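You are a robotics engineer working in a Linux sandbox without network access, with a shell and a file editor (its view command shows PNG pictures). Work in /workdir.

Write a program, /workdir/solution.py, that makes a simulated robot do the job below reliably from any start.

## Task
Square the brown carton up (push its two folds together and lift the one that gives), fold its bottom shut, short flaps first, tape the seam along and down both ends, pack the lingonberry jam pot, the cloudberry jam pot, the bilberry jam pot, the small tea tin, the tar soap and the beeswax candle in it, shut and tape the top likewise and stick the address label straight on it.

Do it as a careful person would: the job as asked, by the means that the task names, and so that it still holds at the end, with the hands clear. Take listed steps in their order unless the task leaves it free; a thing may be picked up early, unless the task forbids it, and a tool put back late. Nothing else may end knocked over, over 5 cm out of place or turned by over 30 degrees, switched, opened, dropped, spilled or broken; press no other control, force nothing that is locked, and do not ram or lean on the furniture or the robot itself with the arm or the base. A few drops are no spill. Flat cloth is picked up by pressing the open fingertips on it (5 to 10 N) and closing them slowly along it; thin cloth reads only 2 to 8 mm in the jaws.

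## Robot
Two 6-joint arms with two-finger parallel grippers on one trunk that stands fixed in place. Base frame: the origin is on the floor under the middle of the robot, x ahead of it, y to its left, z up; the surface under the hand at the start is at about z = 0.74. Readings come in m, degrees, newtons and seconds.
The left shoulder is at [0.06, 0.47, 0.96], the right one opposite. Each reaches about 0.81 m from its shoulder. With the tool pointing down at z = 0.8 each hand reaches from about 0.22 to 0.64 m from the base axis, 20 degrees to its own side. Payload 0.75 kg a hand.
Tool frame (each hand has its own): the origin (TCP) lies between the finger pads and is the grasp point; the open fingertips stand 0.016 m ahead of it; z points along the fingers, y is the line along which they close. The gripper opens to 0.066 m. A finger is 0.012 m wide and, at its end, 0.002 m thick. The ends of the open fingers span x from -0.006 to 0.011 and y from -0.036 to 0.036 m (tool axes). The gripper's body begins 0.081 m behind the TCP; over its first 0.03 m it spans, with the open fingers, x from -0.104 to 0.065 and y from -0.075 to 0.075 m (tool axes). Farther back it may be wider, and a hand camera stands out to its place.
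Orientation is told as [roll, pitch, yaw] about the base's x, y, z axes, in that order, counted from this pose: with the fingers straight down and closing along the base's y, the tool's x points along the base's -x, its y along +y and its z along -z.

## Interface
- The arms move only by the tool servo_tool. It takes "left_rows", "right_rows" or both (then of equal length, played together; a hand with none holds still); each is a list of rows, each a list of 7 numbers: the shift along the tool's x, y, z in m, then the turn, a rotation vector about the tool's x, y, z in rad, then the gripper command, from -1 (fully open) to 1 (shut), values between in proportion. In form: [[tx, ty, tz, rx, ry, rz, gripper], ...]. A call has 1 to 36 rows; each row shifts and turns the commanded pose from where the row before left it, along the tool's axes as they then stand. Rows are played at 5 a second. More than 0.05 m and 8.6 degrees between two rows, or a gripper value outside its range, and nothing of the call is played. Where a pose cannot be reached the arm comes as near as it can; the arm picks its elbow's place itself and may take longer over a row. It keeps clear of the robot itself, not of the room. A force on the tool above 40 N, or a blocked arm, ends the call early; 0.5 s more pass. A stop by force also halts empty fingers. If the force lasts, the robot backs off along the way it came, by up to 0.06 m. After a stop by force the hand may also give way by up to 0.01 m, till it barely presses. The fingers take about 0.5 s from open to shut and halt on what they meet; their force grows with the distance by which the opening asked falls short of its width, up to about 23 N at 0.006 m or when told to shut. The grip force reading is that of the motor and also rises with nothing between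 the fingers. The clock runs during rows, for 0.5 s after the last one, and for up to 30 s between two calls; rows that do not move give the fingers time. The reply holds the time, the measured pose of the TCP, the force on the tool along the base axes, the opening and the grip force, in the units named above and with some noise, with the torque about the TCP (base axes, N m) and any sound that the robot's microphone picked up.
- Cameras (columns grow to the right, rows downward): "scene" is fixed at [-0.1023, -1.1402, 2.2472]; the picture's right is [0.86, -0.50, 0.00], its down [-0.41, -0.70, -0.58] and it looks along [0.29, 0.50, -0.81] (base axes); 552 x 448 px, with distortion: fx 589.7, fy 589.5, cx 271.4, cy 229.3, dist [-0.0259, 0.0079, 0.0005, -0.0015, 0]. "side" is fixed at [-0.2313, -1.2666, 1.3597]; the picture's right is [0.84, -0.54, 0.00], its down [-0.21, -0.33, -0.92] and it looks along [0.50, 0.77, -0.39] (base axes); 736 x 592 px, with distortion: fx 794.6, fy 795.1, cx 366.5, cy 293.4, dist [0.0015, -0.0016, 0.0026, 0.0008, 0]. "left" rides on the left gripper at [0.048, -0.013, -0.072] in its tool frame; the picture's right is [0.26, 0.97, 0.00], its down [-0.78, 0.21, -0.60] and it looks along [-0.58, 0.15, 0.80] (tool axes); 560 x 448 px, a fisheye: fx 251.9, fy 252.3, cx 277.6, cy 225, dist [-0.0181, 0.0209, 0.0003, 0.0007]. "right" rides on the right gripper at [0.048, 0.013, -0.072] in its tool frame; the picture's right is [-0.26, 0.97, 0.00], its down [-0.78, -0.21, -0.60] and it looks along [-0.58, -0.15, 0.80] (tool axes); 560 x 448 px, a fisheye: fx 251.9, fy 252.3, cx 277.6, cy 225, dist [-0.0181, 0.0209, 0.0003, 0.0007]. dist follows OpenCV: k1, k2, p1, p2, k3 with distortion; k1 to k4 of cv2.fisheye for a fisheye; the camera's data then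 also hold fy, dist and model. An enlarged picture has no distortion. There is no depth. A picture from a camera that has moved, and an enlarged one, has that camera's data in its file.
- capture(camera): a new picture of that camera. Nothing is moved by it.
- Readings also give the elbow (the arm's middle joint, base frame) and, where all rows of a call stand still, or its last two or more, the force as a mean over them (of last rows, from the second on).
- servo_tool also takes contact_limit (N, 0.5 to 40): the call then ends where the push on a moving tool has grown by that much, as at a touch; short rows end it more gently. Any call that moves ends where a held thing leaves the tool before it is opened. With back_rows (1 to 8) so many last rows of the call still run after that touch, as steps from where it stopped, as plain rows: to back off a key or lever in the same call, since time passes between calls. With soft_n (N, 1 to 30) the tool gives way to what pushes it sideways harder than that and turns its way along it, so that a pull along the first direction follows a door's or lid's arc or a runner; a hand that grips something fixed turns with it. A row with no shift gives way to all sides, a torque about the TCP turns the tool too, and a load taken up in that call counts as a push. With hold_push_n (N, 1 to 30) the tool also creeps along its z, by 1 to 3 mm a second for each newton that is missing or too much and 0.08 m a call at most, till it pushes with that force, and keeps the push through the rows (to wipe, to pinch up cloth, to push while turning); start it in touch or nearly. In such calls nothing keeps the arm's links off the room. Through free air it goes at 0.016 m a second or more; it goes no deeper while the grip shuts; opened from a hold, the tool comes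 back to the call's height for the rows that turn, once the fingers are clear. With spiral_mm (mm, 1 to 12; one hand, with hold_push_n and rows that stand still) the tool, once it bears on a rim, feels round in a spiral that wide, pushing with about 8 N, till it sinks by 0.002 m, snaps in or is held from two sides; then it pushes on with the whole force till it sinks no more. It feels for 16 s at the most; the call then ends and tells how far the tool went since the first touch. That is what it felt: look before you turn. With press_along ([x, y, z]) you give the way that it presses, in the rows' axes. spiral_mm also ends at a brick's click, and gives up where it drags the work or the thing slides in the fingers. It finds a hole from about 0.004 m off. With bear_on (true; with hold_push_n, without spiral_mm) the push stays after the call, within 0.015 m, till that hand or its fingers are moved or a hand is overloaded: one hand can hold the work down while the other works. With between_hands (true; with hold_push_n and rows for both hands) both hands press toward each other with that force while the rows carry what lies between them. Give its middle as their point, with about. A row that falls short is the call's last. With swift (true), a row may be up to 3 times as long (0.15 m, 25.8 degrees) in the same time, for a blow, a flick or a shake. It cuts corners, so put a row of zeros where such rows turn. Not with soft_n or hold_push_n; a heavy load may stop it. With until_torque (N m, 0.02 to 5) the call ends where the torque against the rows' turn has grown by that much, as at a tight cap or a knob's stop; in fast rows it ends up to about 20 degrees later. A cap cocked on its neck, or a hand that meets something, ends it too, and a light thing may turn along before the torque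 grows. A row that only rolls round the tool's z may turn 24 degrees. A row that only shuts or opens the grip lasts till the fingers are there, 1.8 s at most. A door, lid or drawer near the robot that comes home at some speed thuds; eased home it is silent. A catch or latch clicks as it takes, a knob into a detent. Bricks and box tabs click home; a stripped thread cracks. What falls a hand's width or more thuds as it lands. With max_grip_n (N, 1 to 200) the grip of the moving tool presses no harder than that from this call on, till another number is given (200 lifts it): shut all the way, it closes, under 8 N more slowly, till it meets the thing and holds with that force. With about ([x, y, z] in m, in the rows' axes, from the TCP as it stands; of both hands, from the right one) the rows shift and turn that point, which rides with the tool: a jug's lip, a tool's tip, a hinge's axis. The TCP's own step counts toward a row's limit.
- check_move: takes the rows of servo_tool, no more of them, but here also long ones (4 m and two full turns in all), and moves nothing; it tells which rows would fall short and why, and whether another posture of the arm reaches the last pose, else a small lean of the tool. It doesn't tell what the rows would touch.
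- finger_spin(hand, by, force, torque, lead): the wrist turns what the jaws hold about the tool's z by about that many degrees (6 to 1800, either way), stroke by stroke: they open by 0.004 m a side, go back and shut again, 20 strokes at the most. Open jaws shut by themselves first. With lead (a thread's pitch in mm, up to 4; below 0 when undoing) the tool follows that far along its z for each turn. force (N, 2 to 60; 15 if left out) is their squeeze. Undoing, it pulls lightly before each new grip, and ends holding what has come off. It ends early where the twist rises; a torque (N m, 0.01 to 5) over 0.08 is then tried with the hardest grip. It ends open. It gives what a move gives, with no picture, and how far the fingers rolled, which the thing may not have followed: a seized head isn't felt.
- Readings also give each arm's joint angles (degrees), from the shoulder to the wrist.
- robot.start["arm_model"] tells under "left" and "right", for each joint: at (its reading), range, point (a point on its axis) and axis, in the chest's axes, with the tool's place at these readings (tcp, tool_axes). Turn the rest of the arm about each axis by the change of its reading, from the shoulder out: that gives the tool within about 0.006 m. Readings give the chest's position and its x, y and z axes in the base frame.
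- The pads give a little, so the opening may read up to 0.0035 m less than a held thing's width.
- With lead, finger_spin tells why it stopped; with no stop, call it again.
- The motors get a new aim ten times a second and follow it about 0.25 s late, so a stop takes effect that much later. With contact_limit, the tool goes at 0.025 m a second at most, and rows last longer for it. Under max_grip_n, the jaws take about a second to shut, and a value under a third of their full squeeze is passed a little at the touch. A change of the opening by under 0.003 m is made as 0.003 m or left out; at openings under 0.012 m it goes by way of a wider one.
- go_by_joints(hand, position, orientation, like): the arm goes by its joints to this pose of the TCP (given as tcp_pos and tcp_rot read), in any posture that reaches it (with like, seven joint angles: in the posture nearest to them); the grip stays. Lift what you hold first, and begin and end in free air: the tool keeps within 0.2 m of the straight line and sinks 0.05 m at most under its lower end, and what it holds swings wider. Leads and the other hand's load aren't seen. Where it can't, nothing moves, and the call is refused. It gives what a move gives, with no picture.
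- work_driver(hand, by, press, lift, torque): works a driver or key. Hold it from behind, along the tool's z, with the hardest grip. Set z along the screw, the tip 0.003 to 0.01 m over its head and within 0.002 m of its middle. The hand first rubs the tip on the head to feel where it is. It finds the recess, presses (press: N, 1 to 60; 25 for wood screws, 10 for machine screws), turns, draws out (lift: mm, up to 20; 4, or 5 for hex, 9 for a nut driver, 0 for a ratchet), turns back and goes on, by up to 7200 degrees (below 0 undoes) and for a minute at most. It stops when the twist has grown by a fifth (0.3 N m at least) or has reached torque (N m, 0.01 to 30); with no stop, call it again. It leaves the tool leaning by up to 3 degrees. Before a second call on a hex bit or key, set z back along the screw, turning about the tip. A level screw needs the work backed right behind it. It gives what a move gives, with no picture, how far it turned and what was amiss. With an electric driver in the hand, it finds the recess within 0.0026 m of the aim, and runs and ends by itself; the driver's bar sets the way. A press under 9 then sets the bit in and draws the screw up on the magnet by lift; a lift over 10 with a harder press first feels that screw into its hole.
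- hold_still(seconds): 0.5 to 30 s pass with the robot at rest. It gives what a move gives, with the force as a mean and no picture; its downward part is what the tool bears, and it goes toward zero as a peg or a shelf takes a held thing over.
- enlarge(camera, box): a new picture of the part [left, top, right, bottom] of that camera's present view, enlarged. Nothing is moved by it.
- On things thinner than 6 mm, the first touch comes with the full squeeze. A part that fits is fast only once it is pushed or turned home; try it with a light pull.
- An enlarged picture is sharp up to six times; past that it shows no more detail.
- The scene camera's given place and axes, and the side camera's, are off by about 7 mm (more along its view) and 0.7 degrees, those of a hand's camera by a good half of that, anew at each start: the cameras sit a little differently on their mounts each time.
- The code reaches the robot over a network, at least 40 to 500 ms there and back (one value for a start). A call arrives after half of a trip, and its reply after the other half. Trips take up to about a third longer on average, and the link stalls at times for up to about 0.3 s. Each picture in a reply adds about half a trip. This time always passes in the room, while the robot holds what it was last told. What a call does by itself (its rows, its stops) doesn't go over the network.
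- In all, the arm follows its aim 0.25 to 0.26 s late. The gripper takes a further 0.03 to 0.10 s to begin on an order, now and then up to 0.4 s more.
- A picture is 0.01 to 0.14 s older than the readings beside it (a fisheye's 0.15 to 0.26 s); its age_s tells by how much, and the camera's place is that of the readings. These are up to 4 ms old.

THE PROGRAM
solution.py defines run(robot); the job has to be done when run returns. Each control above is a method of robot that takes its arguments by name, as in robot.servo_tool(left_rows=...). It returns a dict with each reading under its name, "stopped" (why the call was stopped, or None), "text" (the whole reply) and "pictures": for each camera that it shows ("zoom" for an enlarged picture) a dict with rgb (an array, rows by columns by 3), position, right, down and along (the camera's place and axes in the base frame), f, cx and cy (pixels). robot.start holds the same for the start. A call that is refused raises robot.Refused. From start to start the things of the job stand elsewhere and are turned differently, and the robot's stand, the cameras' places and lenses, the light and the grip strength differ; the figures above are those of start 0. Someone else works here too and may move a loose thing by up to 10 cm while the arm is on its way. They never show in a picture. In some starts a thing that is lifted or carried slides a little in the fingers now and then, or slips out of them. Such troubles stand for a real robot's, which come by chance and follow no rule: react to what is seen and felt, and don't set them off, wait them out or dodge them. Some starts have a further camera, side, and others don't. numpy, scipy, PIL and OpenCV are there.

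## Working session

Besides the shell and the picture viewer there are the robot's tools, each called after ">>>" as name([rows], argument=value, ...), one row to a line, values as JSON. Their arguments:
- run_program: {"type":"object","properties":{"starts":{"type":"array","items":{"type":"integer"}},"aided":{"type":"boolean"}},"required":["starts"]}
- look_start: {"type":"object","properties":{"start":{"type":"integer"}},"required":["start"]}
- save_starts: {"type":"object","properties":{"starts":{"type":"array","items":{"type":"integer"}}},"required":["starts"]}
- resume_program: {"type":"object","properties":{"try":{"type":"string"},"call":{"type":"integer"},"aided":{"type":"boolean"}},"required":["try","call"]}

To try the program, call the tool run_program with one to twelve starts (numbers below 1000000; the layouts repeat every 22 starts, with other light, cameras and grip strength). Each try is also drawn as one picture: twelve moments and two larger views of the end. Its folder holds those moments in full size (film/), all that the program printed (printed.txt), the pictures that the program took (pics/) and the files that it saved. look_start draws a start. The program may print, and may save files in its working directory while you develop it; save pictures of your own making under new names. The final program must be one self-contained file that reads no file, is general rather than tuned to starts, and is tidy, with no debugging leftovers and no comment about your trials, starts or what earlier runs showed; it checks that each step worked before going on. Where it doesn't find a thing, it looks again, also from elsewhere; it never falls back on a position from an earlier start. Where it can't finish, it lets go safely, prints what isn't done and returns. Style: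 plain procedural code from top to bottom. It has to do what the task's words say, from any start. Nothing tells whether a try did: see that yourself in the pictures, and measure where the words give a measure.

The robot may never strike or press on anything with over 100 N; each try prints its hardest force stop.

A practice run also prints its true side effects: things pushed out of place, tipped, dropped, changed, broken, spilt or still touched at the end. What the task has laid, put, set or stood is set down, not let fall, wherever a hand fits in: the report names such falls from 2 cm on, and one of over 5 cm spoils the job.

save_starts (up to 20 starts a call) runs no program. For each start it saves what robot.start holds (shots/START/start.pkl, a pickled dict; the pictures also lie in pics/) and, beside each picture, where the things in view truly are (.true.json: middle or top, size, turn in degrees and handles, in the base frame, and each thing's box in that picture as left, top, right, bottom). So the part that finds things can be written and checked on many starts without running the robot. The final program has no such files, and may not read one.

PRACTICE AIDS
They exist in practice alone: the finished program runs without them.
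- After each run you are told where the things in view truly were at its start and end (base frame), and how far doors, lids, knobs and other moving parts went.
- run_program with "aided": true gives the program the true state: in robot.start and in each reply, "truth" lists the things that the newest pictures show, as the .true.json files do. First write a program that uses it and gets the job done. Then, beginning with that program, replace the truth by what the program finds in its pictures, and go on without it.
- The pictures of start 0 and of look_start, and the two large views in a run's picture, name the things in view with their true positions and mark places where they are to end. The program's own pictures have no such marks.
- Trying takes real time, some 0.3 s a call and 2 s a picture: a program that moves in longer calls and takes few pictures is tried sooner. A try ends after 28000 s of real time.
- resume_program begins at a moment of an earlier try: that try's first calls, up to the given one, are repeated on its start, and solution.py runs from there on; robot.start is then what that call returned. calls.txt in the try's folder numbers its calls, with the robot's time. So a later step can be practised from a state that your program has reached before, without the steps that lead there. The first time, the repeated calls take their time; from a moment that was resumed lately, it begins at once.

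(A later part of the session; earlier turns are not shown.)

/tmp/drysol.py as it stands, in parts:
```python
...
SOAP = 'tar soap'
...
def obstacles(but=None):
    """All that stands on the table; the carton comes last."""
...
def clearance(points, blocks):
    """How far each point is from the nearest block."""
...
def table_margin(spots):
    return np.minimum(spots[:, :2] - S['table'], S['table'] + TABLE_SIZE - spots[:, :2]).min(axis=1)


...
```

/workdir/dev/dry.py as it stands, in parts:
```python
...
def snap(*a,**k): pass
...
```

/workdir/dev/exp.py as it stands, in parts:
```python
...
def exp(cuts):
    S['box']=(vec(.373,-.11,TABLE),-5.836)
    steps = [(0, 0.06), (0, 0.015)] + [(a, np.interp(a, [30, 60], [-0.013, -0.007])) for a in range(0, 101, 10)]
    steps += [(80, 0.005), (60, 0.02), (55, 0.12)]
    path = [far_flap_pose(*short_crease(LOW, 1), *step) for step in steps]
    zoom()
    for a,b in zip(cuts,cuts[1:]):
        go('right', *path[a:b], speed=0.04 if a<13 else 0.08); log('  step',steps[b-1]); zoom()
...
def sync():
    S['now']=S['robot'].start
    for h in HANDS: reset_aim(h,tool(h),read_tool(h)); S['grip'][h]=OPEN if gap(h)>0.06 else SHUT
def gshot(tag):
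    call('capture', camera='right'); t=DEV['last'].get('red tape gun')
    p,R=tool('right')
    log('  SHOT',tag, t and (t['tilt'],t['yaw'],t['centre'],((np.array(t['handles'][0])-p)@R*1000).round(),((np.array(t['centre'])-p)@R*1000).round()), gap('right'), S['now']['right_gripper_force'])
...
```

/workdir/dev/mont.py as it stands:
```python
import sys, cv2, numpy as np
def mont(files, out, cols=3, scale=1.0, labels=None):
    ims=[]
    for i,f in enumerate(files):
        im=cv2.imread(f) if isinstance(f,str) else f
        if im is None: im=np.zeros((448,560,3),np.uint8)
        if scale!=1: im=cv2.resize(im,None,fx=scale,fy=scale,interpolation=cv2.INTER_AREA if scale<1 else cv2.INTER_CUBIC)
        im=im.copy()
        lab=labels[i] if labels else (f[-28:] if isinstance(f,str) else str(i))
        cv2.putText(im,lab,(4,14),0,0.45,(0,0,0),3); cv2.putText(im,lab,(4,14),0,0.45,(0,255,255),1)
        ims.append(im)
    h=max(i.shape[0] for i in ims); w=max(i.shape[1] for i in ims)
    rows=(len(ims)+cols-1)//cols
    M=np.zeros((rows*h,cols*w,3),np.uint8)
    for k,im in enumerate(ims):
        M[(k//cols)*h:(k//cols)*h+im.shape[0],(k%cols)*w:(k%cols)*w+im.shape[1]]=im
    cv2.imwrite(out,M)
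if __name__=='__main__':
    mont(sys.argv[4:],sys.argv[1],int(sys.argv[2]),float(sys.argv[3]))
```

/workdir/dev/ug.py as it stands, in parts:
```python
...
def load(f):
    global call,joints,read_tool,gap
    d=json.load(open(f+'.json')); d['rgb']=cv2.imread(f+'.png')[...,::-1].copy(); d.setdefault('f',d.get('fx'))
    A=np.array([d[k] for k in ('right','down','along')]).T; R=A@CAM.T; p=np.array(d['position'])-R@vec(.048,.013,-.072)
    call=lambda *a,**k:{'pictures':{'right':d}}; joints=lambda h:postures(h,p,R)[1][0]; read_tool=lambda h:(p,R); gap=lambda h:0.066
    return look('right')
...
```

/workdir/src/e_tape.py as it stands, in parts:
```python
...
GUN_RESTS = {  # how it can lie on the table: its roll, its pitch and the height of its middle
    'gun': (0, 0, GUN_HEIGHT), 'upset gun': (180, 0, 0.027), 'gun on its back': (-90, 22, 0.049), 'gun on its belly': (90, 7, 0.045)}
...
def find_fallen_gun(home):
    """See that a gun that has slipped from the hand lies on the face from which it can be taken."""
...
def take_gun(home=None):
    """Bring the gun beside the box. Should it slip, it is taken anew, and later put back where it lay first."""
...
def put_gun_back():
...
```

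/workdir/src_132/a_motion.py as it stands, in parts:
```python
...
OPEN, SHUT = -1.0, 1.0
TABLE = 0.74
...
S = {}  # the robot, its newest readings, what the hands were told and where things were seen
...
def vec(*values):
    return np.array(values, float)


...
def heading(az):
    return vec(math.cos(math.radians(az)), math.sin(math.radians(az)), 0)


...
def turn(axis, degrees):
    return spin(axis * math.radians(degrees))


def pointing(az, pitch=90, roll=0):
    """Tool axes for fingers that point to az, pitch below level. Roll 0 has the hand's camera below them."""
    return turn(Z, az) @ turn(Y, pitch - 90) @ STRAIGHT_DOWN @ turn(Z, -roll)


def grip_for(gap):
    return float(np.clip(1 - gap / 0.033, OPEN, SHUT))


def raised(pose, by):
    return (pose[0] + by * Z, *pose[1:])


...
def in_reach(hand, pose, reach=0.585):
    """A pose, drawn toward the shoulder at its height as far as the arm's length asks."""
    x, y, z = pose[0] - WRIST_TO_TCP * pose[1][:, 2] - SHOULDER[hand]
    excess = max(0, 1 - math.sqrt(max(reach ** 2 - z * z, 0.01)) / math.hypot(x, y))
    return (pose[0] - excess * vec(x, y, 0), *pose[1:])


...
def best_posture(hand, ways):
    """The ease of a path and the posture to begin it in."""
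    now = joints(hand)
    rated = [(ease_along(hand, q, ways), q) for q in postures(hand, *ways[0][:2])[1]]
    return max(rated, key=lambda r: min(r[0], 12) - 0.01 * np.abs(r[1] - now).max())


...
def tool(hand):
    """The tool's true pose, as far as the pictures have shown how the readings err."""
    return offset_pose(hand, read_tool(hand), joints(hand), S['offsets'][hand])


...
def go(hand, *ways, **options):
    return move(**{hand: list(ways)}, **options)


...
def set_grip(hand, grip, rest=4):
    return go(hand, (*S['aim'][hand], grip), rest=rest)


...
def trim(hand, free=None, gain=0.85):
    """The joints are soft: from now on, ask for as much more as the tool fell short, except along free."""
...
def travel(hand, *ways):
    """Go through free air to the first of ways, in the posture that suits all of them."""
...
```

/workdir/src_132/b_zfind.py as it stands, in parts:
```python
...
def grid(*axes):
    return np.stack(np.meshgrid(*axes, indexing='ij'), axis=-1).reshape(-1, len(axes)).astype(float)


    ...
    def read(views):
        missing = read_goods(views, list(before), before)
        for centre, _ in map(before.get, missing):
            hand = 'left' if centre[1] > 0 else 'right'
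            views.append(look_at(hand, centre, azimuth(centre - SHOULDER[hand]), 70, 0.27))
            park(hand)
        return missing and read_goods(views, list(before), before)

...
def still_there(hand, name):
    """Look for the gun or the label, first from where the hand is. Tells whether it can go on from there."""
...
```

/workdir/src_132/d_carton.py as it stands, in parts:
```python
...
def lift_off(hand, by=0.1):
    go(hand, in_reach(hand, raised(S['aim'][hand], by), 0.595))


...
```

```bash
cd /workdir && ls -la /tmp/u171.pk /tmp/u163.pk; python3 - <<'E'
import pickle,base64
d=pickle.load(open('/tmp/u171.pk','rb'))
print(type(d), list(d) if isinstance(d,dict) else len(d))
E
grep -v "^U163" dev/exp.py | tail -22 | cut -c1-220; cut -c1-200 dev/mk.py | head -50
```

```text
-rw-r--r-- 1 agent agent 7839 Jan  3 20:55 /tmp/u163.pk
-rw-r--r-- 1 agent agent 7839 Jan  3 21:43 /tmp/u171.pk
<class 'dict'> ['offsets', 'doubt', 'tone']
            ok=_go(hand,*ways[a:b],**k); gshot(b); snap(tool('right')[0]-0.1*Z,0.6,('scene',))
            if not ok: break
        return ok
    find_fallen_gun(home); go=_go
    take_gun(home); put_gun_back()
def exp11(x,y,az,watch=True):
    global go, still_there
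    u163(); home=S['gun']; _go=go; S['gun in hand']=True
    put_gun_back(); still_there('right','gun')
    def go2(hand,*ways,**k):
        if len(ways)!=14: return _go(hand,*ways,**k)
        for a,b in ((0,1),(1,7),(7,8),(8,10),(10,14)):
            ok=_go(hand,*ways[a:b],**k); gshot(b); snap(tool('right')[0]-0.1*Z,0.6,('scene',))
            if not ok: break
        return ok
    if watch: go=go2
    S['upset gun']=(S['gun'][0]-0.035*heading(S['gun'][1]+90),S['gun'][1]); st=still_there; still_there=lambda *a:True
    turn_gun_over((vec(x,y,TABLE),az)); still_there=st
    find_fallen_gun(home); go=_go; gshot('end')
def exp12():
    exp11(0.47,-0.42,-20,False); home=(vec(.509,-.581,TABLE),-14.0)
    take_gun(home); put_gun_back(); still_there('right','gun')
# mk.py 'stage;stage' [run call] : builds solution.py = src/*.py + dev/aid.py + dev/x.py ; mk.py final : src only, dev calls stripped
import sys,glob,os,re,pickle,json
src='\n\n'.join(open(f).read() for f in sorted(glob.glob('/workdir/src/*.py')))
if sys.argv[1]!='final':
    res=None
    if len(sys.argv)>2:
        d,=glob.glob(f'/workdir/runs/{sys.argv[2] if chr(95) in sys.argv[2] else sys.argv[2]+chr(42)}'); n=int(sys.argv[3])
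        k=max(k for k in (int(f.split('_')[-1][:-3]) for f in glob.glob(d+'/state_*.pk')) if k<=n); s,dev=pickle.load(open(f'{d}/state_{k}.pk','rb'))
        if k<n:
            P=[(int(os.path.basename(f).split('_')[0][1:]),f) for f in glob.glob(d+'/p[0-9]*.json')]; P=sorted(p for p in P if k<p[0]<=n+int(os.environ.get('AHEAD',0)))
            if P: s.update({a:pickle.loads(bytes.fromhex(b)) for a,b in json.load(open(P[-1][1]))['S'].items()})
            dev['n']=n; dev['sync']=True
        res=pickle.dumps((s,dev)); print(d,k,n)
    src+=open('/workdir/dev/aid.py').read()+'\n'+open('/workdir/dev/x.py').read()+open('/workdir/dev/exp.py').read()+f"\nSTAGES={sys.argv[1].split(';')!r}\nRESUME={res!r}\nPEEK={os.environ.get('PEEK',
else:
    src=re.sub(r'(?m)^ *(log|peek\w*)\(.*\)\n','',src)
open(os.environ.get('OUT','/workdir/solution.py'),'w').write(src)
```

```bash
cd /workdir && sed -n '/^GUN_RESTS/,/^def roller_place/p' src/e_tape.py | cut -c1-190 | head -190
```

```text
GUN_RESTS = {  # how it can lie on the table: its roll, its pitch and the height of its middle
    'gun': (0, 0, GUN_HEIGHT), 'upset gun': (180, 0, 0.027), 'gun on its back': (-90, 22, 0.049), 'gun on its belly': (90, 7, 0.045)}
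GUN_IN_HAND = pointing(0, 52, 180)  # the gun swivels in the fingers till its handle rests on the gripper


def gun_grasp(pitch, twist=0):
    middle, az = S['gun']
    return middle + GUN_HEIGHT * Z + turn(Z, az) @ GUN_GRIP, pointing(az + twist, pitch, 180)


def easiest_gun_path(pitch):
    """The way down to the gun's handle, turned as little as the wrist allows."""
    grips = [gun_grasp(pitch, twist) for twist in (0, -2, 2, -4, 4, -6, 6, -8, 8)]
    paths = [[in_reach('right', raised(grip, 0.16)), raised(grip, 0.08), grip] for grip in grips]
    return max(paths, key=lambda path: min(best_posture('right', path)[0], 1))


def holding_gun():
    return S['grip']['right'] == SHUT and 0.014 < gap('right') < 0.03


def gun_has_slid():
    """A handle that has slid through the fingers looks narrower to the hand's camera. The gun then hangs askew."""
    view = look('right')
    width = np.median((view['tint'][120:200, 200:420, 0] > 0.8).sum(axis=1)) / view['f']
    log('   handle', width)
    return width < 0.255


def turning_path(home):
    """The way to hang the upset gun up by its handle's end, where it swivels freely, and to lay it in its place end for end."""
    (c, az), (goal, goal_az), paths = S['upset gun'], home, []
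    end, nose = c + turn(Z, az) @ vec(-0.111, 0.0175, 0.024), goal + turn(Z, goal_az) @ vec(0.156, -0.0175, 0.03)
    for roll, swing in grid((0, 180), wrap(goal_az + 180 - az) + vec(0, -360, 360)):
        grip = end, pointing(az, 90, roll)
        down = [(nose + 0.267 * sloping(-heading(goal_az), a), pointing(goal_az + 180, 95 + 0.6 * a, roll)) for a in range(75, -1, -15)]
        first, last = end + 0.08 * heading(az) + 0.34 * Z, down[0][0] + 0.08 * Z
        over = [(first + s * (last - first), pointing(az + s * swing, 90 + 50 * s, roll)) for s in np.linspace(0, 1, 7)]
        paths.append([in_reach('right', pose) for pose in (raised(grip, 0.16), raised(grip, 0.05), grip, *over, *down)])
    return max(paths, key=lambda path: min(best_posture('right', path)[0], 5) + 300 * min(room_for(path[2], obstacles()[2:]), 0.02))


def turn_gun_over(home):
    for _ in range(3):
        path = turning_path(home)
        travel('right', (*path[0], OPEN), *path[1:])
        if still_there('right', 'upset gun'):
            break
    path = turning_path(home)
    go('right', (*path[1], grip_for(0.05)))
    trim('right')
    if go('right', path[2], speed=0.08):
        set_grip('right', SHUT, rest=5)
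    if holding_gun():
        go('right', *path[3:], speed=0.08, rate=25)
    set_grip('right', OPEN)
    lift_off('right', 0.15)


def tip_gun_over(name):
    """Push a gun that stands on its edge onto its side plate, or the other way if there is more room."""
    c, az = S[name]
    roll, plate = c + 0.036 * heading(az), heading(az + GUN_RESTS[name][0])
    beds = [(way, roll + grid((-0.06, 0, 0.06), [0.09]) @ (heading(az), way)) for way in (plate, -plate)]
    way, _ = max(beds, key=lambda bed: min(*clearance(bed[1], obstacles()[2:]), table_margin(bed[1])[1], 0.05))
    R = pointing(azimuth(roll - SHOULDER['right']), 78)
    path = [tip_at(roll + s * way + up * Z, R, SHUT) for s, up in ((-0.065, 0.2), (-0.065, 0.09), (0.025, 0.098))]
    travel('right', in_reach('right', path[0]), *path[1:])
    go('right', *path[1:], speed=0.04)
    lift_off('right', 0.15)


def see_fallen_gun():
    """Look for the gun round the hand, from several sides. Tells how it rests."""
    below, views = vec(*tool('right')[0][:2], TABLE), []
    for ways in ((0, 75, -75), (-135, 40, 135)):
        views += [look_at('right', below + 0.06 * heading(az), az, 80, 0.32) for az in ways]
        found = {name: locate(views, name, (below, 0), 0.25, 180) for name in GUN_RESTS}
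        log('   fallen gun', {k: (v[0], round(float(v[1]), 2), round(evidence(views, k, v[0]))) for k, v in found.items()})
        name = max(found, key=lambda rest: evidence(views, rest, found[rest][0]))
        if found[name][1] > 0.5:
            S[name] = place_of(found[name][0])
            return name
    raise GiveUp('the tape gun has slipped out of sight')


def find_fallen_gun(home):
    """See that a gun that has slipped from the hand lies on the face from which it can be taken."""
    for _ in range(5):
        name = see_fallen_gun()
        if name == 'gun':
            return
        if name == 'upset gun':
            turn_gun_over(home)
        else:
            tip_gun_over(name)
    raise GiveUp('the tape gun cannot be laid on its side plate')


def take_gun(home=None):
    """Bring the gun beside the box. Should it slip, it is taken anew, and later put back where it lay first."""
    for attempt in range(7):
        path = easiest_gun_path(85)
        travel('right', (*path[0], OPEN), *path[1:])
        if not still_there('right', 'gun'):
            continue
        home, grasp = home or S['gun'], easiest_gun_path(85)[2]
        go('right', raised(grasp, 0.05))
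        trim('right')
        if go('right', grasp, speed=0.08):
            set_grip('right', SHUT, rest=5)
        if holding_gun() and go('right', in_reach('right', raised(grasp, 0.1)), speed=0.05, rest=0):
            go('right', in_reach('right', raised(grasp, 0.24), 0.565), speed=0.1)
        if not holding_gun():
            go('right', (*in_reach('right', raised(grasp, 0.16)), OPEN), rest=5)
            find_fallen_gun(home)
            continue
        S['gun'], S['cant'] = home, 0
        swing_gun(roller_pose(0.06, -0.2, 0.08, 10))
        if S['gun in hand']:
            if attempt > 2 or not gun_has_slid():
                return
            put_gun_back()
    raise GiveUp('the tape gun could not be taken')


def swing_gun(pose):
    """Carry the gun to a pose by turning the wrist's joints evenly, which keeps the gun hanging."""
    for _ in range(3):
        start, q0 = S['aim']['right'], joints('right')
        q1 = min(postures('right', *pose[:2])[1], key=lambda q: abs(q[4] - q0[4]))
        w0, w1 = (p - WRIST_TO_TCP * R[:, 2] for p, R, *_ in (start, pose))
        ways = []
        for s in np.linspace(0.1, 0.9, 9):
            w, q = w0 + s * (w1 - w0), q0 + s * (q1 - q0)
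            R = pose_of('right', np.r_[postures('right', w - WRIST_TO_TCP * Z, STRAIGHT_DOWN)[1][0][:3], q[3:]])[1]
            ways.append((w + WRIST_TO_TCP * R[:, 2], R))
        arrived = holding_gun() and go('right', *ways, pose, speed=0.15, rate=32)
        S['gun in hand'] = holding_gun()
        if not S['gun in hand']:
            find_fallen_gun(S['gun'])
        if arrived or not S['gun in hand']:
            return
    raise GiveUp('the tape gun could not be carried')


def put_gun_back():
    home, path = S['gun'], easiest_gun_path(75)
    swing_gun(in_reach('right', raised(path[2], 0.22), 0.565))
    if not S['gun in hand']:
        take_gun(home)
        return put_gun_back()
    go('right', path[1], speed=0.08)
    trim('right', free=Z)
    go('right', raised(path[2], 0.01), speed=0.05)
    set_grip('right', OPEN)
    lift_off('right', 0.15)
    S['gun in hand'] = False


def roller_pose(along, across, up, lean):
    """The hand's pose that has the roller's middle at a place over the seam, with the gun leaning back by lean."""
    c, az = S['box']
    e, f = axes_of(az)
    x, y = sloping(e, lean - 90), sloping(e, lean)
    G = turn(e, S['cant']) @ np.c_[x, y, np.cross(x, y)]
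    roller = c + along * e + across * f + (S['crease'] + 0.002 + up) * Z
    return roller + G @ (GUN_GRIP - GUN_ROLLER), G @ GUN_IN_HAND


def roller_place():
```

```bash
cd /workdir && grep -E "^ *(35[7-9]|36[0-6])\b" runs/132_start171/calls.txt | cut -c1-160; python3 - <<'E'
import base64
b=base64.b85encode(open('/tmp/u171.pk','rb').read()).decode()
s=open('dev/exp.py').read()
s+='''
def u171():
    import base64
    S.update(pickle.loads(base64.b85decode(U171))); sync(); S['gun']=(vec(.483,-.639,TABLE),-6.4); S['box']=(vec(.358,-.13,TABLE),-5.0); S['cant']=0
    S['goods'].update({n:(vec(x,y,TABLE),0) for n,x,y in (('lingonberry jam pot',.335,-.738),('cloudberry jam pot',.629,-.545),('bilberry jam pot',.596,-.379),(TIN,.578,-.478),(SOAP,.543,.222),('beeswax candle',.427,.239))})
def exp13():
    global tip_gun_over
    u171(); home=S['gun']; _t=tip_gun_over
    def tip_gun_over(name):
        gshot('before'); _t(name); gshot('after'); snap(tool('right')[0]-0.15*Z,0.6,('scene',))
    find_fallen_gun(home); gshot('found')
    take_gun(home); put_gun_back(); still_there('right','gun')
U171='''+repr(b)+'\n'
open('dev/exp.py','w').write(s)
E
grep -n "small tea tin" src/*.py | cut -c1-160 | head -3
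```

```text
357 655.0 s capture
358 657.3 s go_by_joints
359 657.4 s capture
360 660.7 s go_by_joints
361 660.8 s capture
362 669.6 s servo_tool
363 671.9 s go_by_joints
364 673.7 s go_by_joints
src/c_goods.py:5:    'bilberry jam pot': (0.063, 0.048, 'purple'), 'small tea tin': (0.068, 0.05, 'green'),
```

```bash
cd /workdir && sed -i "s/(TIN,.578,-.478)/('small tea tin',.578,-.478)/" dev/exp.py && grep -E "^ *(35[0-7])\b" runs/132_start171/calls.txt | cut -c1-100; python3 dev/mk.py 'exp13' 116_start127 292 && python3 -c "import ast;ast.parse(open('solution.py').read())"; grep -n "STAGES" dev/*.py | cut -c1-200 | head
```

```text
350 638.2 s servo_tool
351 639.9 s servo_tool
352 641.7 s servo_tool
353 644.1 s servo_tool
354 651.7 s servo_tool
355 653.0 s servo_tool
356 654.9 s go_by_joints
357 655.0 s capture
/workdir/runs/116_start127 292 292
dev/aid.py:71:    for name in STAGES:
dev/aid.py:80:    if STAGES[-1] == 'stick_label' and 'goods' in S:
dev/mk.py:14:    src+=open('/workdir/dev/aid.py').read()+'\n'+open('/workdir/dev/x.py').read()+open('/workdir/dev/exp.py').read()+f"\nSTAGES={sys.argv[1].split(';')!r}\nRESUME={res!r}\nPEEK={os.enviro
```

>>> resume_program(try="132_start171", call=355, aided=true)

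```text
start 171: the program ran to its end; ended at 864 s after 75 calls; force stops 0; side effects: none; picture: runs/133_start171/film.png
truly, at the start (base frame, m): brown carton middle [0.408, -0.238, 0.742], turned -103.0 degrees; lingonberry jam pot middle [0.369, -0.001, 0.771], turned 155.0 degrees; brown carton inside top [0.367, -0.228, 0.818], turned -103.0 degrees; cloudberry jam pot middle [0.551, -0.059, 0.771], turned 153.0 degrees; bilberry jam pot middle [0.425, 0.15, 0.771], turned 55.0 degrees; small tea tin middle [0.273, 0.005, 0.774], turned -134.0 degrees; tar soap middle [0.459, 0.043, 0.753], turned 137.0 degrees; beeswax candle middle [0.427, 0.239, 0.769], turned -97.0 degrees; address label middle [0.565, 0.067, 0.815], turned -75.0 degrees; brown carton back wall middle [0.373, -0.383, 0.751], turned to 178.0 degrees (shut 90.0, open 0.0); brown carton back top flap middle [0.457, -0.403, 0.751], turned to 0.0 degrees (shut 90.0, open 0.0); brown carton left wall middle [0.414, -0.208, 0.748], turned to 2.0 degrees (shut 90.0, open 0.0); brown carton front top flap middle [0.492, -0.257, 0.742], turned to 0.0 degrees (shut 90.0, open 0.0); brown carton left top flap middle [0.495, -0.227, 0.748], turned to 0.0 degrees (shut 90.0, open 0.0); brown carton right wall middle [0.366, -0.413, 0.744], turned to 2.0 degrees (shut 90.0, open 0.0); brown carton right top flap middle [0.447, -0.432, 0.744], turned to -0.0 degrees (shut 90.0, open 0.0)
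truly, at the end (base frame, m): brown carton middle [0.371, -0.054, 0.864], turned 175.0 degrees; lingonberry jam pot middle [0.335, -0.738, 0.771], turned 140.0 degrees; brown carton inside top [0.364, -0.13, 0.906], turned 175.0 degrees; cloudberry jam pot middle [0.629, -0.545, 0.771], turned 153.0 degrees; bilberry jam pot middle [0.596, -0.379, 0.771], turned 55.0 degrees; small tea tin middle [0.578, -0.478, 0.774], turned -163.0 degrees; tar soap middle [0.543, 0.222, 0.753], turned 133.0 degrees; beeswax candle middle [0.427, 0.239, 0.769], turned -97.0 degrees; address label middle [0.565, 0.067, 0.815], turned -75.0 degrees; brown carton front bottom flap middle [0.368, -0.092, 0.912], turned to 90.3 degrees (shut 90.0, open 0.0); red tape gun middle [0.488, -0.642, 0.789], turned 130.0 degrees; brown carton right bottom flap middle [0.292, -0.125, 0.908], turned to 90.0 degrees (shut 90.0, open 0.0); brown carton left bottom flap middle [0.429, -0.135, 0.908], turned to 90.0 degrees (shut 90.0, open 0.0); brown carton back bottom flap middle [0.354, -0.168, 0.912], turned to 90.3 degrees (shut 90.0, open 0.0); brown carton right wall middle [0.254, -0.12, 0.864], turned to 87.4 degrees (shut 90.0, open 0.0); brown carton left wall middle [0.467, -0.14, 0.864], turned to 87.4 degrees (shut 90.0, open 0.0)
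truly, parts that move: brown carton back wall turns from 90 (shut) to 0 (open) degrees: 178 at the start, 45 to 178 on the way, 92.6 at the end; brown carton back top flap turns from 90 (shut) to 0 (open) degrees: 0 at the start, -3.1 to 0 on the way, -1.5 at the end; brown carton left wall turns from 90 (shut) to 0 (open) degrees: 2 at the start, 2 to 100.4 on the way, 87.4 at the end; brown carton front top flap turns from 90 (shut) to 0 (open) degrees: 0 at the start, -4.1 to 0.8 on the way, -4.1 at the end; brown carton left top flap turns from 90 (shut) to 0 (open) degrees: 0 at the start, 0 to 0.8 on the way, 0.8 at the end; brown carton right wall turns from 90 (shut) to 0 (open) degrees: 2 at the start, 2 to 135 on the way, 87.4 at the end; brown carton right top flap turns from 90 (shut) to 0 (open) degrees: -0 at the start, -0 to -0 on the way, -0 at the end; brown carton right bottom flap turns from 90 (shut) to 0 (open) degrees: -0 at the start, -0 to 110.1 on the way, 90 at the end
GAVE UP exp13 the tape gun cannot be laid on its side plate
```

```bash
cd /workdir; grep -E "SHOT|fallen gun|STOP|stop" runs/133_start171/printed.txt | cut -c1-330 | head -24; ls runs/133_start171 runs/133_start171/pics | head -60 | tr '\n' ' '; grep -E "^ *(35[5-9]|36[0-9]|37[0-5])\b" runs/133_start171/calls.txt | tr '\n' ';'
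```

```text
runs/133_start171: calls.txt film film.png log.txt p294_exp13_right.json p294_exp13_right.png p296_exp13_right.json p296_exp13_right.png p298_exp13_right.json p298_exp13_right.png p299_exp13_right.json p299_exp13_right.png p304_exp13_right.json p304_exp13_right.png p305_exp13_scene.json p305_exp13_scene.png p308_exp13_right.json p308_exp13_right.png p310_exp13_right.json p310_exp13_right.png p312_exp13_right.json p312_exp13_right.png p313_exp13_right.json p313_exp13_right.png p318_exp13_right.json p318_exp13_right.png p319_exp13_scene.json p319_exp13_scene.png p322_exp13_right.json p322_exp13_right.png p324_exp13_right.json p324_exp13_right.png p326_exp13_right.json p326_exp13_right.png p327_exp13_right.json p327_exp13_right.png p332_exp13_right.json p332_exp13_right.png p333_exp13_scene.json p333_exp13_scene.png p336_exp13_right.json p336_exp13_right.png p338_exp13_right.json p338_exp13_right.png p340_exp13_right.json p340_exp13_right.png p341_exp13_right.json p341_exp13_right.png p346_exp13_right.json p346_exp13_right.png p347_exp13_scene.json p347_exp13_scene.png p350_exp13_right.json p350_exp13_right.png p352_exp13_right.json p352_exp13_right.png p354_exp13_right.json p354_exp13_right.png p356_exp13_right.json 355 653.0 s servo_tool;356 654.9 s go_by_joints;357 655.0 s capture;358 657.2 s go_by_joints;359 657.3 s capture;360 660.4 s go_by_joints;361 660.5 s capture;362 675.2 s capture;363 676.8 s servo_tool;364 678.6 s go_by_joints;365 684.6 s servo_tool;366 686.5 s servo_tool;367 686.6 s capture;368 686.8 s enlarge;369 688.1 s servo_tool;370 689.2 s go_by_joints;371 689.4 s capture;372 691.4 s go_by_joints;373 691.5 s capture;374 694.5 s go_by_joints;375 694.6 s capture;
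```

View /workdir/runs/133_start171/film.png

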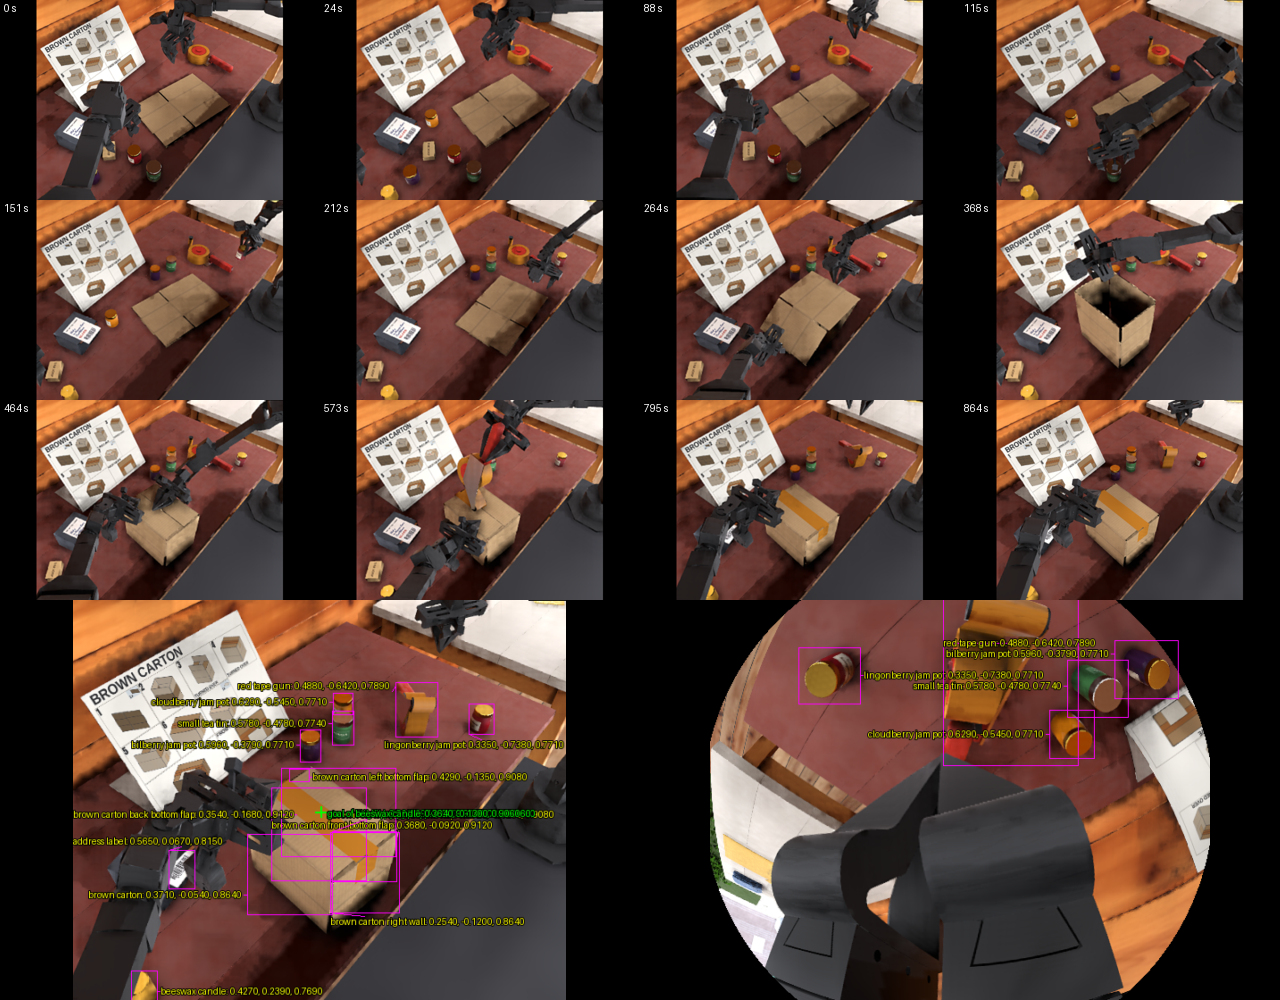

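```bash
cd /workdir && grep -E "SHOT|fallen gun|STOP|stop" runs/133_start171/log.txt | cut -c1-420 | sed 's/array//g; s/  */ /g' | head -16; grep -vE "SHOT|fallen gun" runs/133_start171/log.txt | sed -n 1,24p | cut -c1-200; python3 dev/mont.py v/m133.png 3 0.8 runs/133_start171/p29[468]_exp13_right.png runs/133_start171/p304_exp13_right.png runs/133_start171/p305_exp13_scene.png runs/133_start171/p319_exp13_scene.png
```

```text
 fallen gun {'gun': (([ 0.525, -0.667, 99.722]), 0.33, -17), 'upset gun': (([ 0.537, -0.689, 119.907]), 0.39, -24), 'gun on its back': (([ 0.501, -0.663, 122.762]), 0.61, 12), 'gun on its belly': (([ 0.5 , -0.661, 122.83 ]), 0.52, 7)}
 SHOT before None 0.0656 0.0
 SHOT after (90, 110.0, [0.541, -0.646, 0.789], ([-74., -83., 231.]), ([-16., -13., 203.])) 0.0 24.1
 fallen gun {'gun': (([ 0.543, -0.654, 101.26 ]), 0.32, -18), 'upset gun': (([ 0.603, -0.832, -62.325]), 0.21, -38), 'gun on its back': (([ 0.536, -0.644, 109.333]), 0.69, 44), 'gun on its belly': (([ 0.536, -0.644, 109.489]), 0.56, 20)}
 SHOT before (90, 110.0, [0.541, -0.646, 0.789], ([-87., 48., 283.]), ([ 3., 39., 252.])) 0.066 0.0
 SHOT after (90, 134.0, [0.482, -0.667, 0.789], ([-46., -97., 225.]), ([ 32., -51., 194.])) 0.0 24.6
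 fallen gun {'gun': (([ 0.646, -0.827, -52.834]), 0.24, -27), 'upset gun': (([ 0.471, -0.659, 145.507]), 0.36, -32), 'gun on its back': (([ 0.478, -0.664, 134.682]), 0.67, 36), 'gun on its belly': (([ 0.48 , -0.665, 133.981]), 0.65, 27)}
 SHOT before (90, 134.0, [0.482, -0.667, 0.789], ([-78., 26., 283.]), ([ 1., -20., 255.])) 0.066 0.1
 SHOT after (90, 119.0, [0.514, -0.641, 0.789], ([-88., -58., 235.]), ([-17., -1., 205.])) 0.0 25.8
 fallen gun {'gun': (([ 0.524, -0.625, 102.997]), 0.41, -15), 'upset gun': (([ 0.569, -0.814, -74.114]), 0.32, -26), 'gun on its back': (([ 0.509, -0.64 , 119.598]), 0.73, 49), 'gun on its belly': (([ 0.509, -0.638, 119.832]), 0.57, 29)}
 SHOT before (90, 119.0, [0.514, -0.641, 0.789], ([-77., 71., 283.]), ([ 11., 47., 253.])) 0.066 0.1
 SHOT after (90, 144.0, [0.464, -0.673, 0.789], ([-67., -81., 229.]), ([ 18., -52., 197.])) 0.0 24.2
 fallen gun {'gun': (([ 0.643, -0.856, -62.413]), 0.26, -16), 'upset gun': (([ 0.455, -0.67 , 153.763]), 0.41, -21), 'gun on its back': (([ 0.618, -0.784, -34.574]), 0.45, -8), 'gun on its belly': (([ 0.62 , -0.776, -31.058]), 0.37, -5)}
 fallen gun {'gun': (([ 0.435, -0.697, 152.865]), 0.4, -34), 'upset gun': (([ 0.454, -0.66 , 153.546]), 0.38, -77), 'gun on its back': (([ 0.458, -0.67 , 144.911]), 0.69, 66), 'gun on its belly': (([ 0.457, -0.668, 143.81 ]), 0.63, 56)}
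 SHOT before (90, 144.0, [0.464, -0.673, 0.789], ([185., 20., 247.]), ([ 91., 35., 247.])) 0.066 0.1
 SHOT after (90, 130.0, [0.488, -0.642, 0.789], ([-98., -25., 237.]), ([-17., 11., 205.])) 0.0 26.0
====  exp13 292 t587 21:54:23
[293] t655 T look_at:915 r p [ 0.398 -0.532  1.049] e [-3  0 -6] [ 0  1 -1] b [0 0 0] F [-7  1 -5] gap 66 j [-13  -9 102   5  77 -12]
[295] t657 T look_at:915 r p [ 0.396 -0.527  1.049] e [-2  1 -6] [0 1 0] b [0 0 0] F [-6  1 -3] gap 66 j [-16  -3  96  12  88 -91]
[297] t660 T look_at:915 r p [ 0.398 -0.537  1.047] e [ 1 -1 -8] [0 2 0] b [0 0 0] F [10 -1  3] gap 66 j [-7 -4 98 -6 84 69]
[300] t677 travel:306 r p [ 0.398 -0.536  1.048] e [ 0  0 -7] [0 2 0] b [0 0 0] F [5 0 0] gap 0 j [-7 -4 98 -6 84 69]
[301] t679 T tip_gun_over:2003 r p [ 0.423 -0.666  0.954] e [-1  1 -2] [0 1 0] b [0 0 0] F [ 2 -1  4] gap 0 j [-30   6 103   5  59  -9]
[302] t685 tip_gun_over:2004 r p [ 0.494 -0.618  0.847] e [-6  0 -6] [0 1 0] b [0 0 0] F [-8  2  1] gap 0 j [-20  23 101   2  45   2]
[303] t686 lift_off:1447 r p [ 0.498 -0.615  0.986] e [ -2   3 -17] [1 2 0] b [0 0 0] F [ 0  0 -6] gap 0 j [-19  14  86   2  70   3]
  @305 bb=90 fb=90 lb=90 L=87 rb=90 R=87 [0.371, -0.054, 0.864] 175.0 90
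[306] t688 travel:306 r p [ 0.498 -0.615  0.989] e [ -2   3 -15] [1 2 0] b [0 0 0] F [-2  0 -5] gap 66 j [-19  14  85   2  70   3]
[307] t689 T look_at:915 r p [ 0.501 -0.614  1.048] e [-1  1 -7] [0 1 0] b [0 0 0] F [-9  4 -5] gap 66 j [-20  15  72   6  84 -20]
[309] t691 T look_at:915 r p [ 0.498 -0.61   1.048] e [-1  1 -7] [0 1 0] b [0 0 0] F [-12   6  -6] gap 66 j [-23  22  62  12  98 -96]
[311] t694 T look_at:915 r p [ 0.501 -0.62   1.04 ] e [  1  -1 -15] [1 2 0] b [0 0 0] F [15 -5  4] gap 66 j [-16  19  68  -6  89  59]
[314] t712 travel:306 r p [ 0.5   -0.62   1.042] e [  0  -1 -13] [0 2 0] b [0 0 0] F [ 2 -1 -1] gap 0 j [-16  19  68  -6  89  59]
[315] t713 T tip_gun_over:2003 r p [ 0.581 -0.588  0.952] e [-2  0 -3] [0 1 0] b [0 0 0] F [2 0 4] gap 0 j [-13  29  69   2  70   4]
[316] t719 tip_gun_over:2004 r p [ 0.496 -0.614  0.84 ] e [ -2   4 -14] [0 2 0] b [0 0 0] F [12 -3 -3] gap 0 j [-20  24 100   3  45  -3]
[317] t721 lift_off:1447 r p [ 0.496 -0.618  0.986] e [ -2   0 -17] [1 2 0] b [0 0 0] F [ 1 -1 -6] gap 0 j [-20  14  86   3  70  -3]
  @319 bb=90 fb=90 lb=90 L=87 rb=90 R=87 [0.371, -0.054, 0.864] 175.0 90
[320] t723 travel:306 r p [ 0.496 -0.618  0.987] e [ -2   0 -16] [1 2 0] b [0 0 0] F [ 0 -1 -5] gap 66 j [-20  14  85   3  70  -3]
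[321] t724 T look_at:915 r p [ 0.498 -0.616  1.047] e [-2  1 -8] [0 1 0] b [0 0 0] F [-10   5  -5] gap 66 j [-21  15  73   6  84 -20]
[323] t726 T look_at:915 r p [ 0.496 -0.612  1.048] e [-1  1 -7] [0 1 0] b [0 0 0] F [-10   5  -6] gap 66 j [-23  22  62  13  97 -96]
[325] t730 T look_at:915 r p [ 0.499 -0.624  1.04 ] e [  1  -2 -15] [1 2 0] b [0 0 0] F [13 -4  4] gap 66 j [-17  19  68  -6  89  58]
[328] t746 travel:306 r p [ 0.498 -0.622  1.042] e [  1  -1 -13] [1 2 0] b [0 0 0] F [11 -3  3] gap 0 j [-16  19  68  -6  89  59]
[329] t748 T tip_gun_over:2003 r p [ 0.403 -0.682  0.945] e [  0   1 -11] [1 2 0] b [0 0 0] F [ 9 -5 -1] gap 0 j [-34   6 105   5  59 -11]
```

View /workdir/v/m133.png

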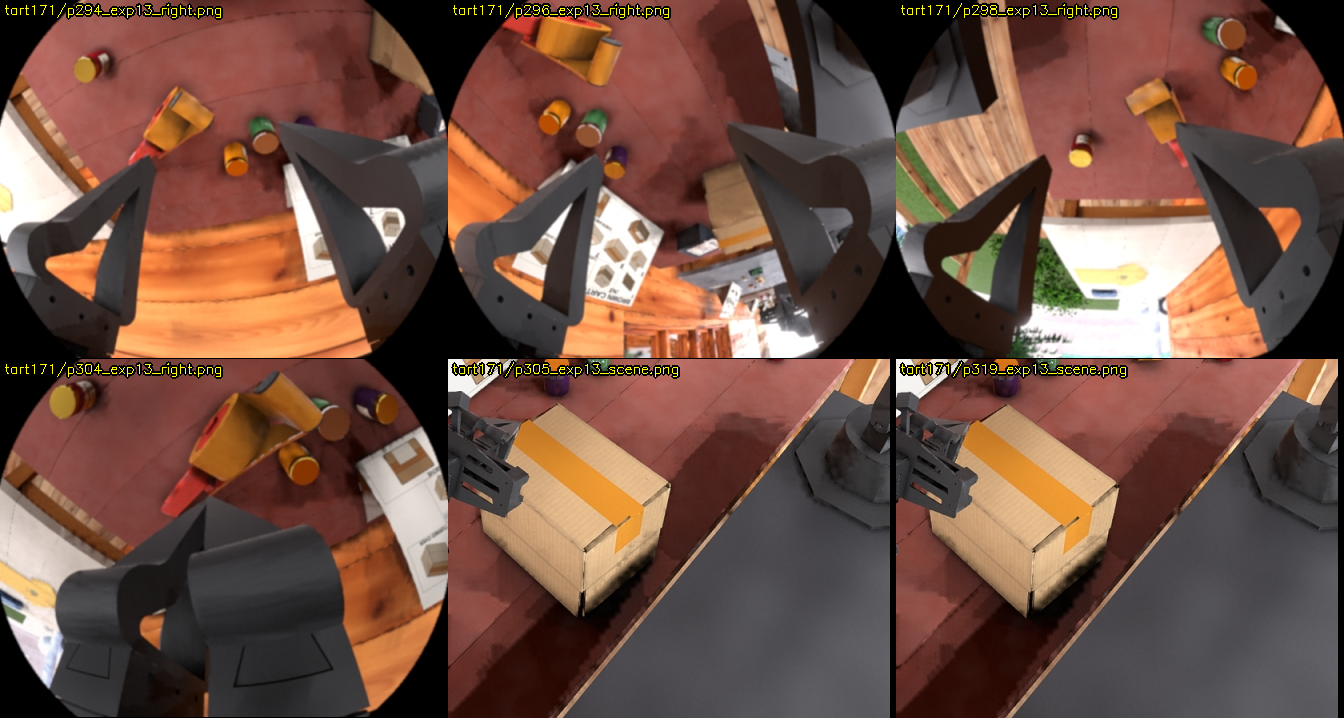

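```bash
cd /workdir && sed -n '/^def room_for/,/^$/p;/^def in_reach/,/^$/p;/^def obstacles/,/^$/p;/^def still_there/,/^$/p;/^def lift_off/,/^$/p' src/*.py | cut -c1-170; python3 - <<'E'
exec(open('/workdir/dev/ed.py').read())
s=open('/workdir/src/e_tape.py').read()
a=s.index('def tip_gun_over'); b=s.index('def see_fallen_gun')
new='''def tipping_path(name):
    """The way to tilt a gun that stands on its edge onto its side plate, or the other way if there is no room for that."""
    (c, az), (stand, pitch, height), paths = S[name], GUN_RESTS[name], []
    handle = c + height * Z + turn(Z, az) @ turn(Y, -pitch) @ turn(X, stand) @ vec(-0.09, -0.018, 0)
    handle[2] = max(handle[2], TABLE + 0.024)
    for side, roll, slope in grid((1, -1), (0, 180), (80, 95)):
        way = side * heading(az + stand)
        edge, grip = c + 0.027 * way, (handle, pointing(az, slope, roll))
        tilts = [turn(np.cross(Z, way), a) for a in (15, 30, 45)]
        path = [raised(grip, 0.18), raised(grip, 0.06), grip, *[(edge + 0.01 * Z + T @ (handle - edge), T @ grip[1]) for T in tilts]]
        bed = c + grid((-0.1, -0.03, 0.04, 0.1), (0.05, 0.11)) @ (heading(az), way)
        room = min(*clearance(bed, obstacles()[2:]), table_margin(bed)[2], 0.03)
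        paths.append((min(best_posture('right', path[1:])[0], 5) + 300 * room + side, path))
    return [in_reach('right', pose) for pose in max(paths, key=lambda rated: rated[0])[1]]


def tip_gun_over(name):
    path = tipping_path(name)
    travel('right', (*path[0], OPEN), *path[1:])
    go('right', path[1])
    trim('right')
    if go('right', path[2], speed=0.08):
        set_grip('right', SHUT, rest=5)
        go('right', *path[3:], speed=0.05, rate=20)
        set_grip('right', grip_for(0.055), rest=5)
    lift_off('right', 0.15)


'''
open('/workdir/src/e_tape.py','w').write(s[:a]+new+s[b:])
E
sed -n '/^def grid/,/^$/p;/^def table_margin/,/^$/p;/^def clearance/,/^$/p;/^def best_posture/,/^$/p' src/*.py | cut -c1-170; python3 dev/mk.py 'exp13' 116_start127 292
```

```text
def in_reach(hand, pose, reach=0.585):
    """A pose, drawn toward the shoulder at its height as far as the arm's length asks."""
    x, y, z = pose[0] - WRIST_TO_TCP * pose[1][:, 2] - SHOULDER[hand]
    excess = max(0, 1 - math.sqrt(max(reach ** 2 - z * z, 0.01)) / math.hypot(x, y))
    return (pose[0] - excess * vec(x, y, 0), *pose[1:])

def still_there(hand, name):
    """Look for the gun or the label, first from where the hand is. Tells whether it can go on from there."""
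    before, start, views = S[name], S['aim'][hand], [look(hand)]
    state, support = locate(views, name, before, 0.015, 5)
    log('  ', name, state, round(support, 2))
    S[name] = place_of(state) if support > 0.7 else find_near(hand, name, before, before[0] + 0.03 * Z, views)
    return S['aim'][hand] is start and np.linalg.norm(S[name][0] - before[0]) < 0.02 and abs(S[name][1] - before[1]) < 6

def obstacles(but=None):
    """All that stands on the table; the carton comes last."""
    blocks = fixtures() + [good_block(name) for name in S['goods'] if name != but]
    if 'box' in S:
        return blocks + [box_block(*S['box'])]
    (O, az), angle = S['carton'], math.radians(S['wall angle'])
    return blocks + [block(O + 0.075 * math.cos(angle) * heading(az), az, 0.107 + 0.075 * abs(math.cos(angle)), 0.123, 0, 0.009 + 0.15 * math.sin(angle))]

def room_for(pose, blocks):
    return clearance(HAND_OUTLINE[SHUT if SHUT in pose[2:] else OPEN] @ pose[1].T + pose[0], blocks).min()

def lift_off(hand, by=0.1):
    go(hand, in_reach(hand, raised(S['aim'][hand], by), 0.595))

def best_posture(hand, ways):
    """The ease of a path and the posture to begin it in."""
    now = joints(hand)
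    rated = [(ease_along(hand, q, ways), q) for q in postures(hand, *ways[0][:2])[1]]
    return max(rated, key=lambda r: min(r[0], 12) - 0.01 * np.abs(r[1] - now).max())

def grid(*axes):
    return np.stack(np.meshgrid(*axes, indexing='ij'), axis=-1).reshape(-1, len(axes)).astype(float)

def clearance(points, blocks):
    """How far each point is from the nearest block."""
    B = np.array(blocks)
    d = points[:, None, :2] - B[:, :2]
    cos, sin = np.cos(np.radians(B[:, 2])), np.sin(np.radians(B[:, 2]))
    u, v = np.abs(d[..., 0] * cos + d[..., 1] * sin) - B[:, 3], np.abs(d[..., 1] * cos - d[..., 0] * sin) - B[:, 4]
    flat = np.hypot(np.maximum(u, 0), np.maximum(v, 0)) + np.minimum(np.maximum(u, v), 0) - B[:, 5]
    return np.maximum(flat, points[:, None, 2] - B[:, 6]).min(axis=1)

def table_margin(spots):
    return np.minimum(spots[:, :2] - S['table'], S['table'] + TABLE_SIZE - spots[:, :2]).min(axis=1)

/workdir/runs/116_start127 292 292
```

```bash
cd /workdir && sed -i 's/table_margin(bed)\[2\], 0.03/table_margin(bed).mean(), 0.03/' src/e_tape.py && sed -i "s/gshot('before'); _t(name); gshot('after'); snap(tool('right')\[0\]-0.15\*Z,0.6,('scene',))/_t(name); gshot('after')/" dev/exp.py && python3 dev/mk.py 'exp13' 116_start127 292
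```

```text
/workdir/runs/116_start127 292 292
```

>>> resume_program(try="132_start171", call=355, aided=true)

```text
start 171: the program ran to its end; ended at 806 s after 54 calls; force stops 0; side effects: none; picture: runs/134_start171/film.png
truly, at the start (base frame, m): brown carton middle [0.408, -0.238, 0.742], turned -103.0 degrees; lingonberry jam pot middle [0.369, -0.001, 0.771], turned 155.0 degrees; brown carton inside top [0.367, -0.228, 0.818], turned -103.0 degrees; cloudberry jam pot middle [0.551, -0.059, 0.771], turned 153.0 degrees; bilberry jam pot middle [0.425, 0.15, 0.771], turned 55.0 degrees; small tea tin middle [0.273, 0.005, 0.774], turned -134.0 degrees; tar soap middle [0.459, 0.043, 0.753], turned 137.0 degrees; beeswax candle middle [0.427, 0.239, 0.769], turned -97.0 degrees; address label middle [0.565, 0.067, 0.815], turned -75.0 degrees; brown carton back wall middle [0.373, -0.383, 0.751], turned to 178.0 degrees (shut 90.0, open 0.0); brown carton back top flap middle [0.457, -0.403, 0.751], turned to 0.0 degrees (shut 90.0, open 0.0); brown carton left wall middle [0.414, -0.208, 0.748], turned to 2.0 degrees (shut 90.0, open 0.0); brown carton front top flap middle [0.492, -0.257, 0.742], turned to 0.0 degrees (shut 90.0, open 0.0); brown carton left top flap middle [0.495, -0.227, 0.748], turned to 0.0 degrees (shut 90.0, open 0.0); brown carton right wall middle [0.366, -0.413, 0.744], turned to 2.0 degrees (shut 90.0, open 0.0); brown carton right top flap middle [0.447, -0.432, 0.744], turned to -0.0 degrees (shut 90.0, open 0.0)
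truly, at the end (base frame, m): brown carton middle [0.371, -0.054, 0.864], turned 175.0 degrees; lingonberry jam pot middle [0.335, -0.738, 0.771], turned 140.0 degrees; brown carton inside top [0.364, -0.13, 0.906], turned 175.0 degrees; cloudberry jam pot middle [0.629, -0.545, 0.771], turned 153.0 degrees; bilberry jam pot middle [0.596, -0.379, 0.771], turned 55.0 degrees; small tea tin middle [0.578, -0.478, 0.774], turned -163.0 degrees; tar soap middle [0.543, 0.222, 0.753], turned 133.0 degrees; beeswax candle middle [0.427, 0.239, 0.769], turned -97.0 degrees; address label middle [0.565, 0.067, 0.815], turned -75.0 degrees; red tape gun middle [0.485, -0.642, 0.769], turned -7.0 degrees; brown carton front bottom flap middle [0.368, -0.092, 0.912], turned to 90.3 degrees (shut 90.0, open 0.0); brown carton right bottom flap middle [0.292, -0.125, 0.908], turned to 90.0 degrees (shut 90.0, open 0.0); brown carton left bottom flap middle [0.429, -0.135, 0.908], turned to 90.0 degrees (shut 90.0, open 0.0); brown carton back bottom flap middle [0.354, -0.168, 0.912], turned to 90.3 degrees (shut 90.0, open 0.0); brown carton right wall middle [0.254, -0.12, 0.864], turned to 87.4 degrees (shut 90.0, open 0.0); brown carton left wall middle [0.467, -0.14, 0.864], turned to 87.4 degrees (shut 90.0, open 0.0)
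truly, parts that move: brown carton back wall turns from 90 (shut) to 0 (open) degrees: 178 at the start, 92.6 to 178 on the way, 92.6 at the end; brown carton back top flap turns from 90 (shut) to 0 (open) degrees: 0 at the start, 0 to 0 on the way, 0 at the end; brown carton left wall turns from 90 (shut) to 0 (open) degrees: 2 at the start, 2 to 87.4 on the way, 87.4 at the end; brown carton front top flap turns from 90 (shut) to 0 (open) degrees: 0 at the start, 0 to 0 on the way, 0 at the end; brown carton left top flap turns from 90 (shut) to 0 (open) degrees: 0 at the start, 0 to 0 on the way, 0 at the end; brown carton right wall turns from 90 (shut) to 0 (open) degrees: 2 at the start, 2 to 87.4 on the way, 87.4 at the end; brown carton right top flap turns from 90 (shut) to 0 (open) degrees: -0 at the start, -0 to -0 on the way, -0 at the end; brown carton front bottom flap turns from 90 (shut) to 0 (open) degrees: 90.3 at the start, 90.3 to 90.3 on the way, 90.3 at the end
```

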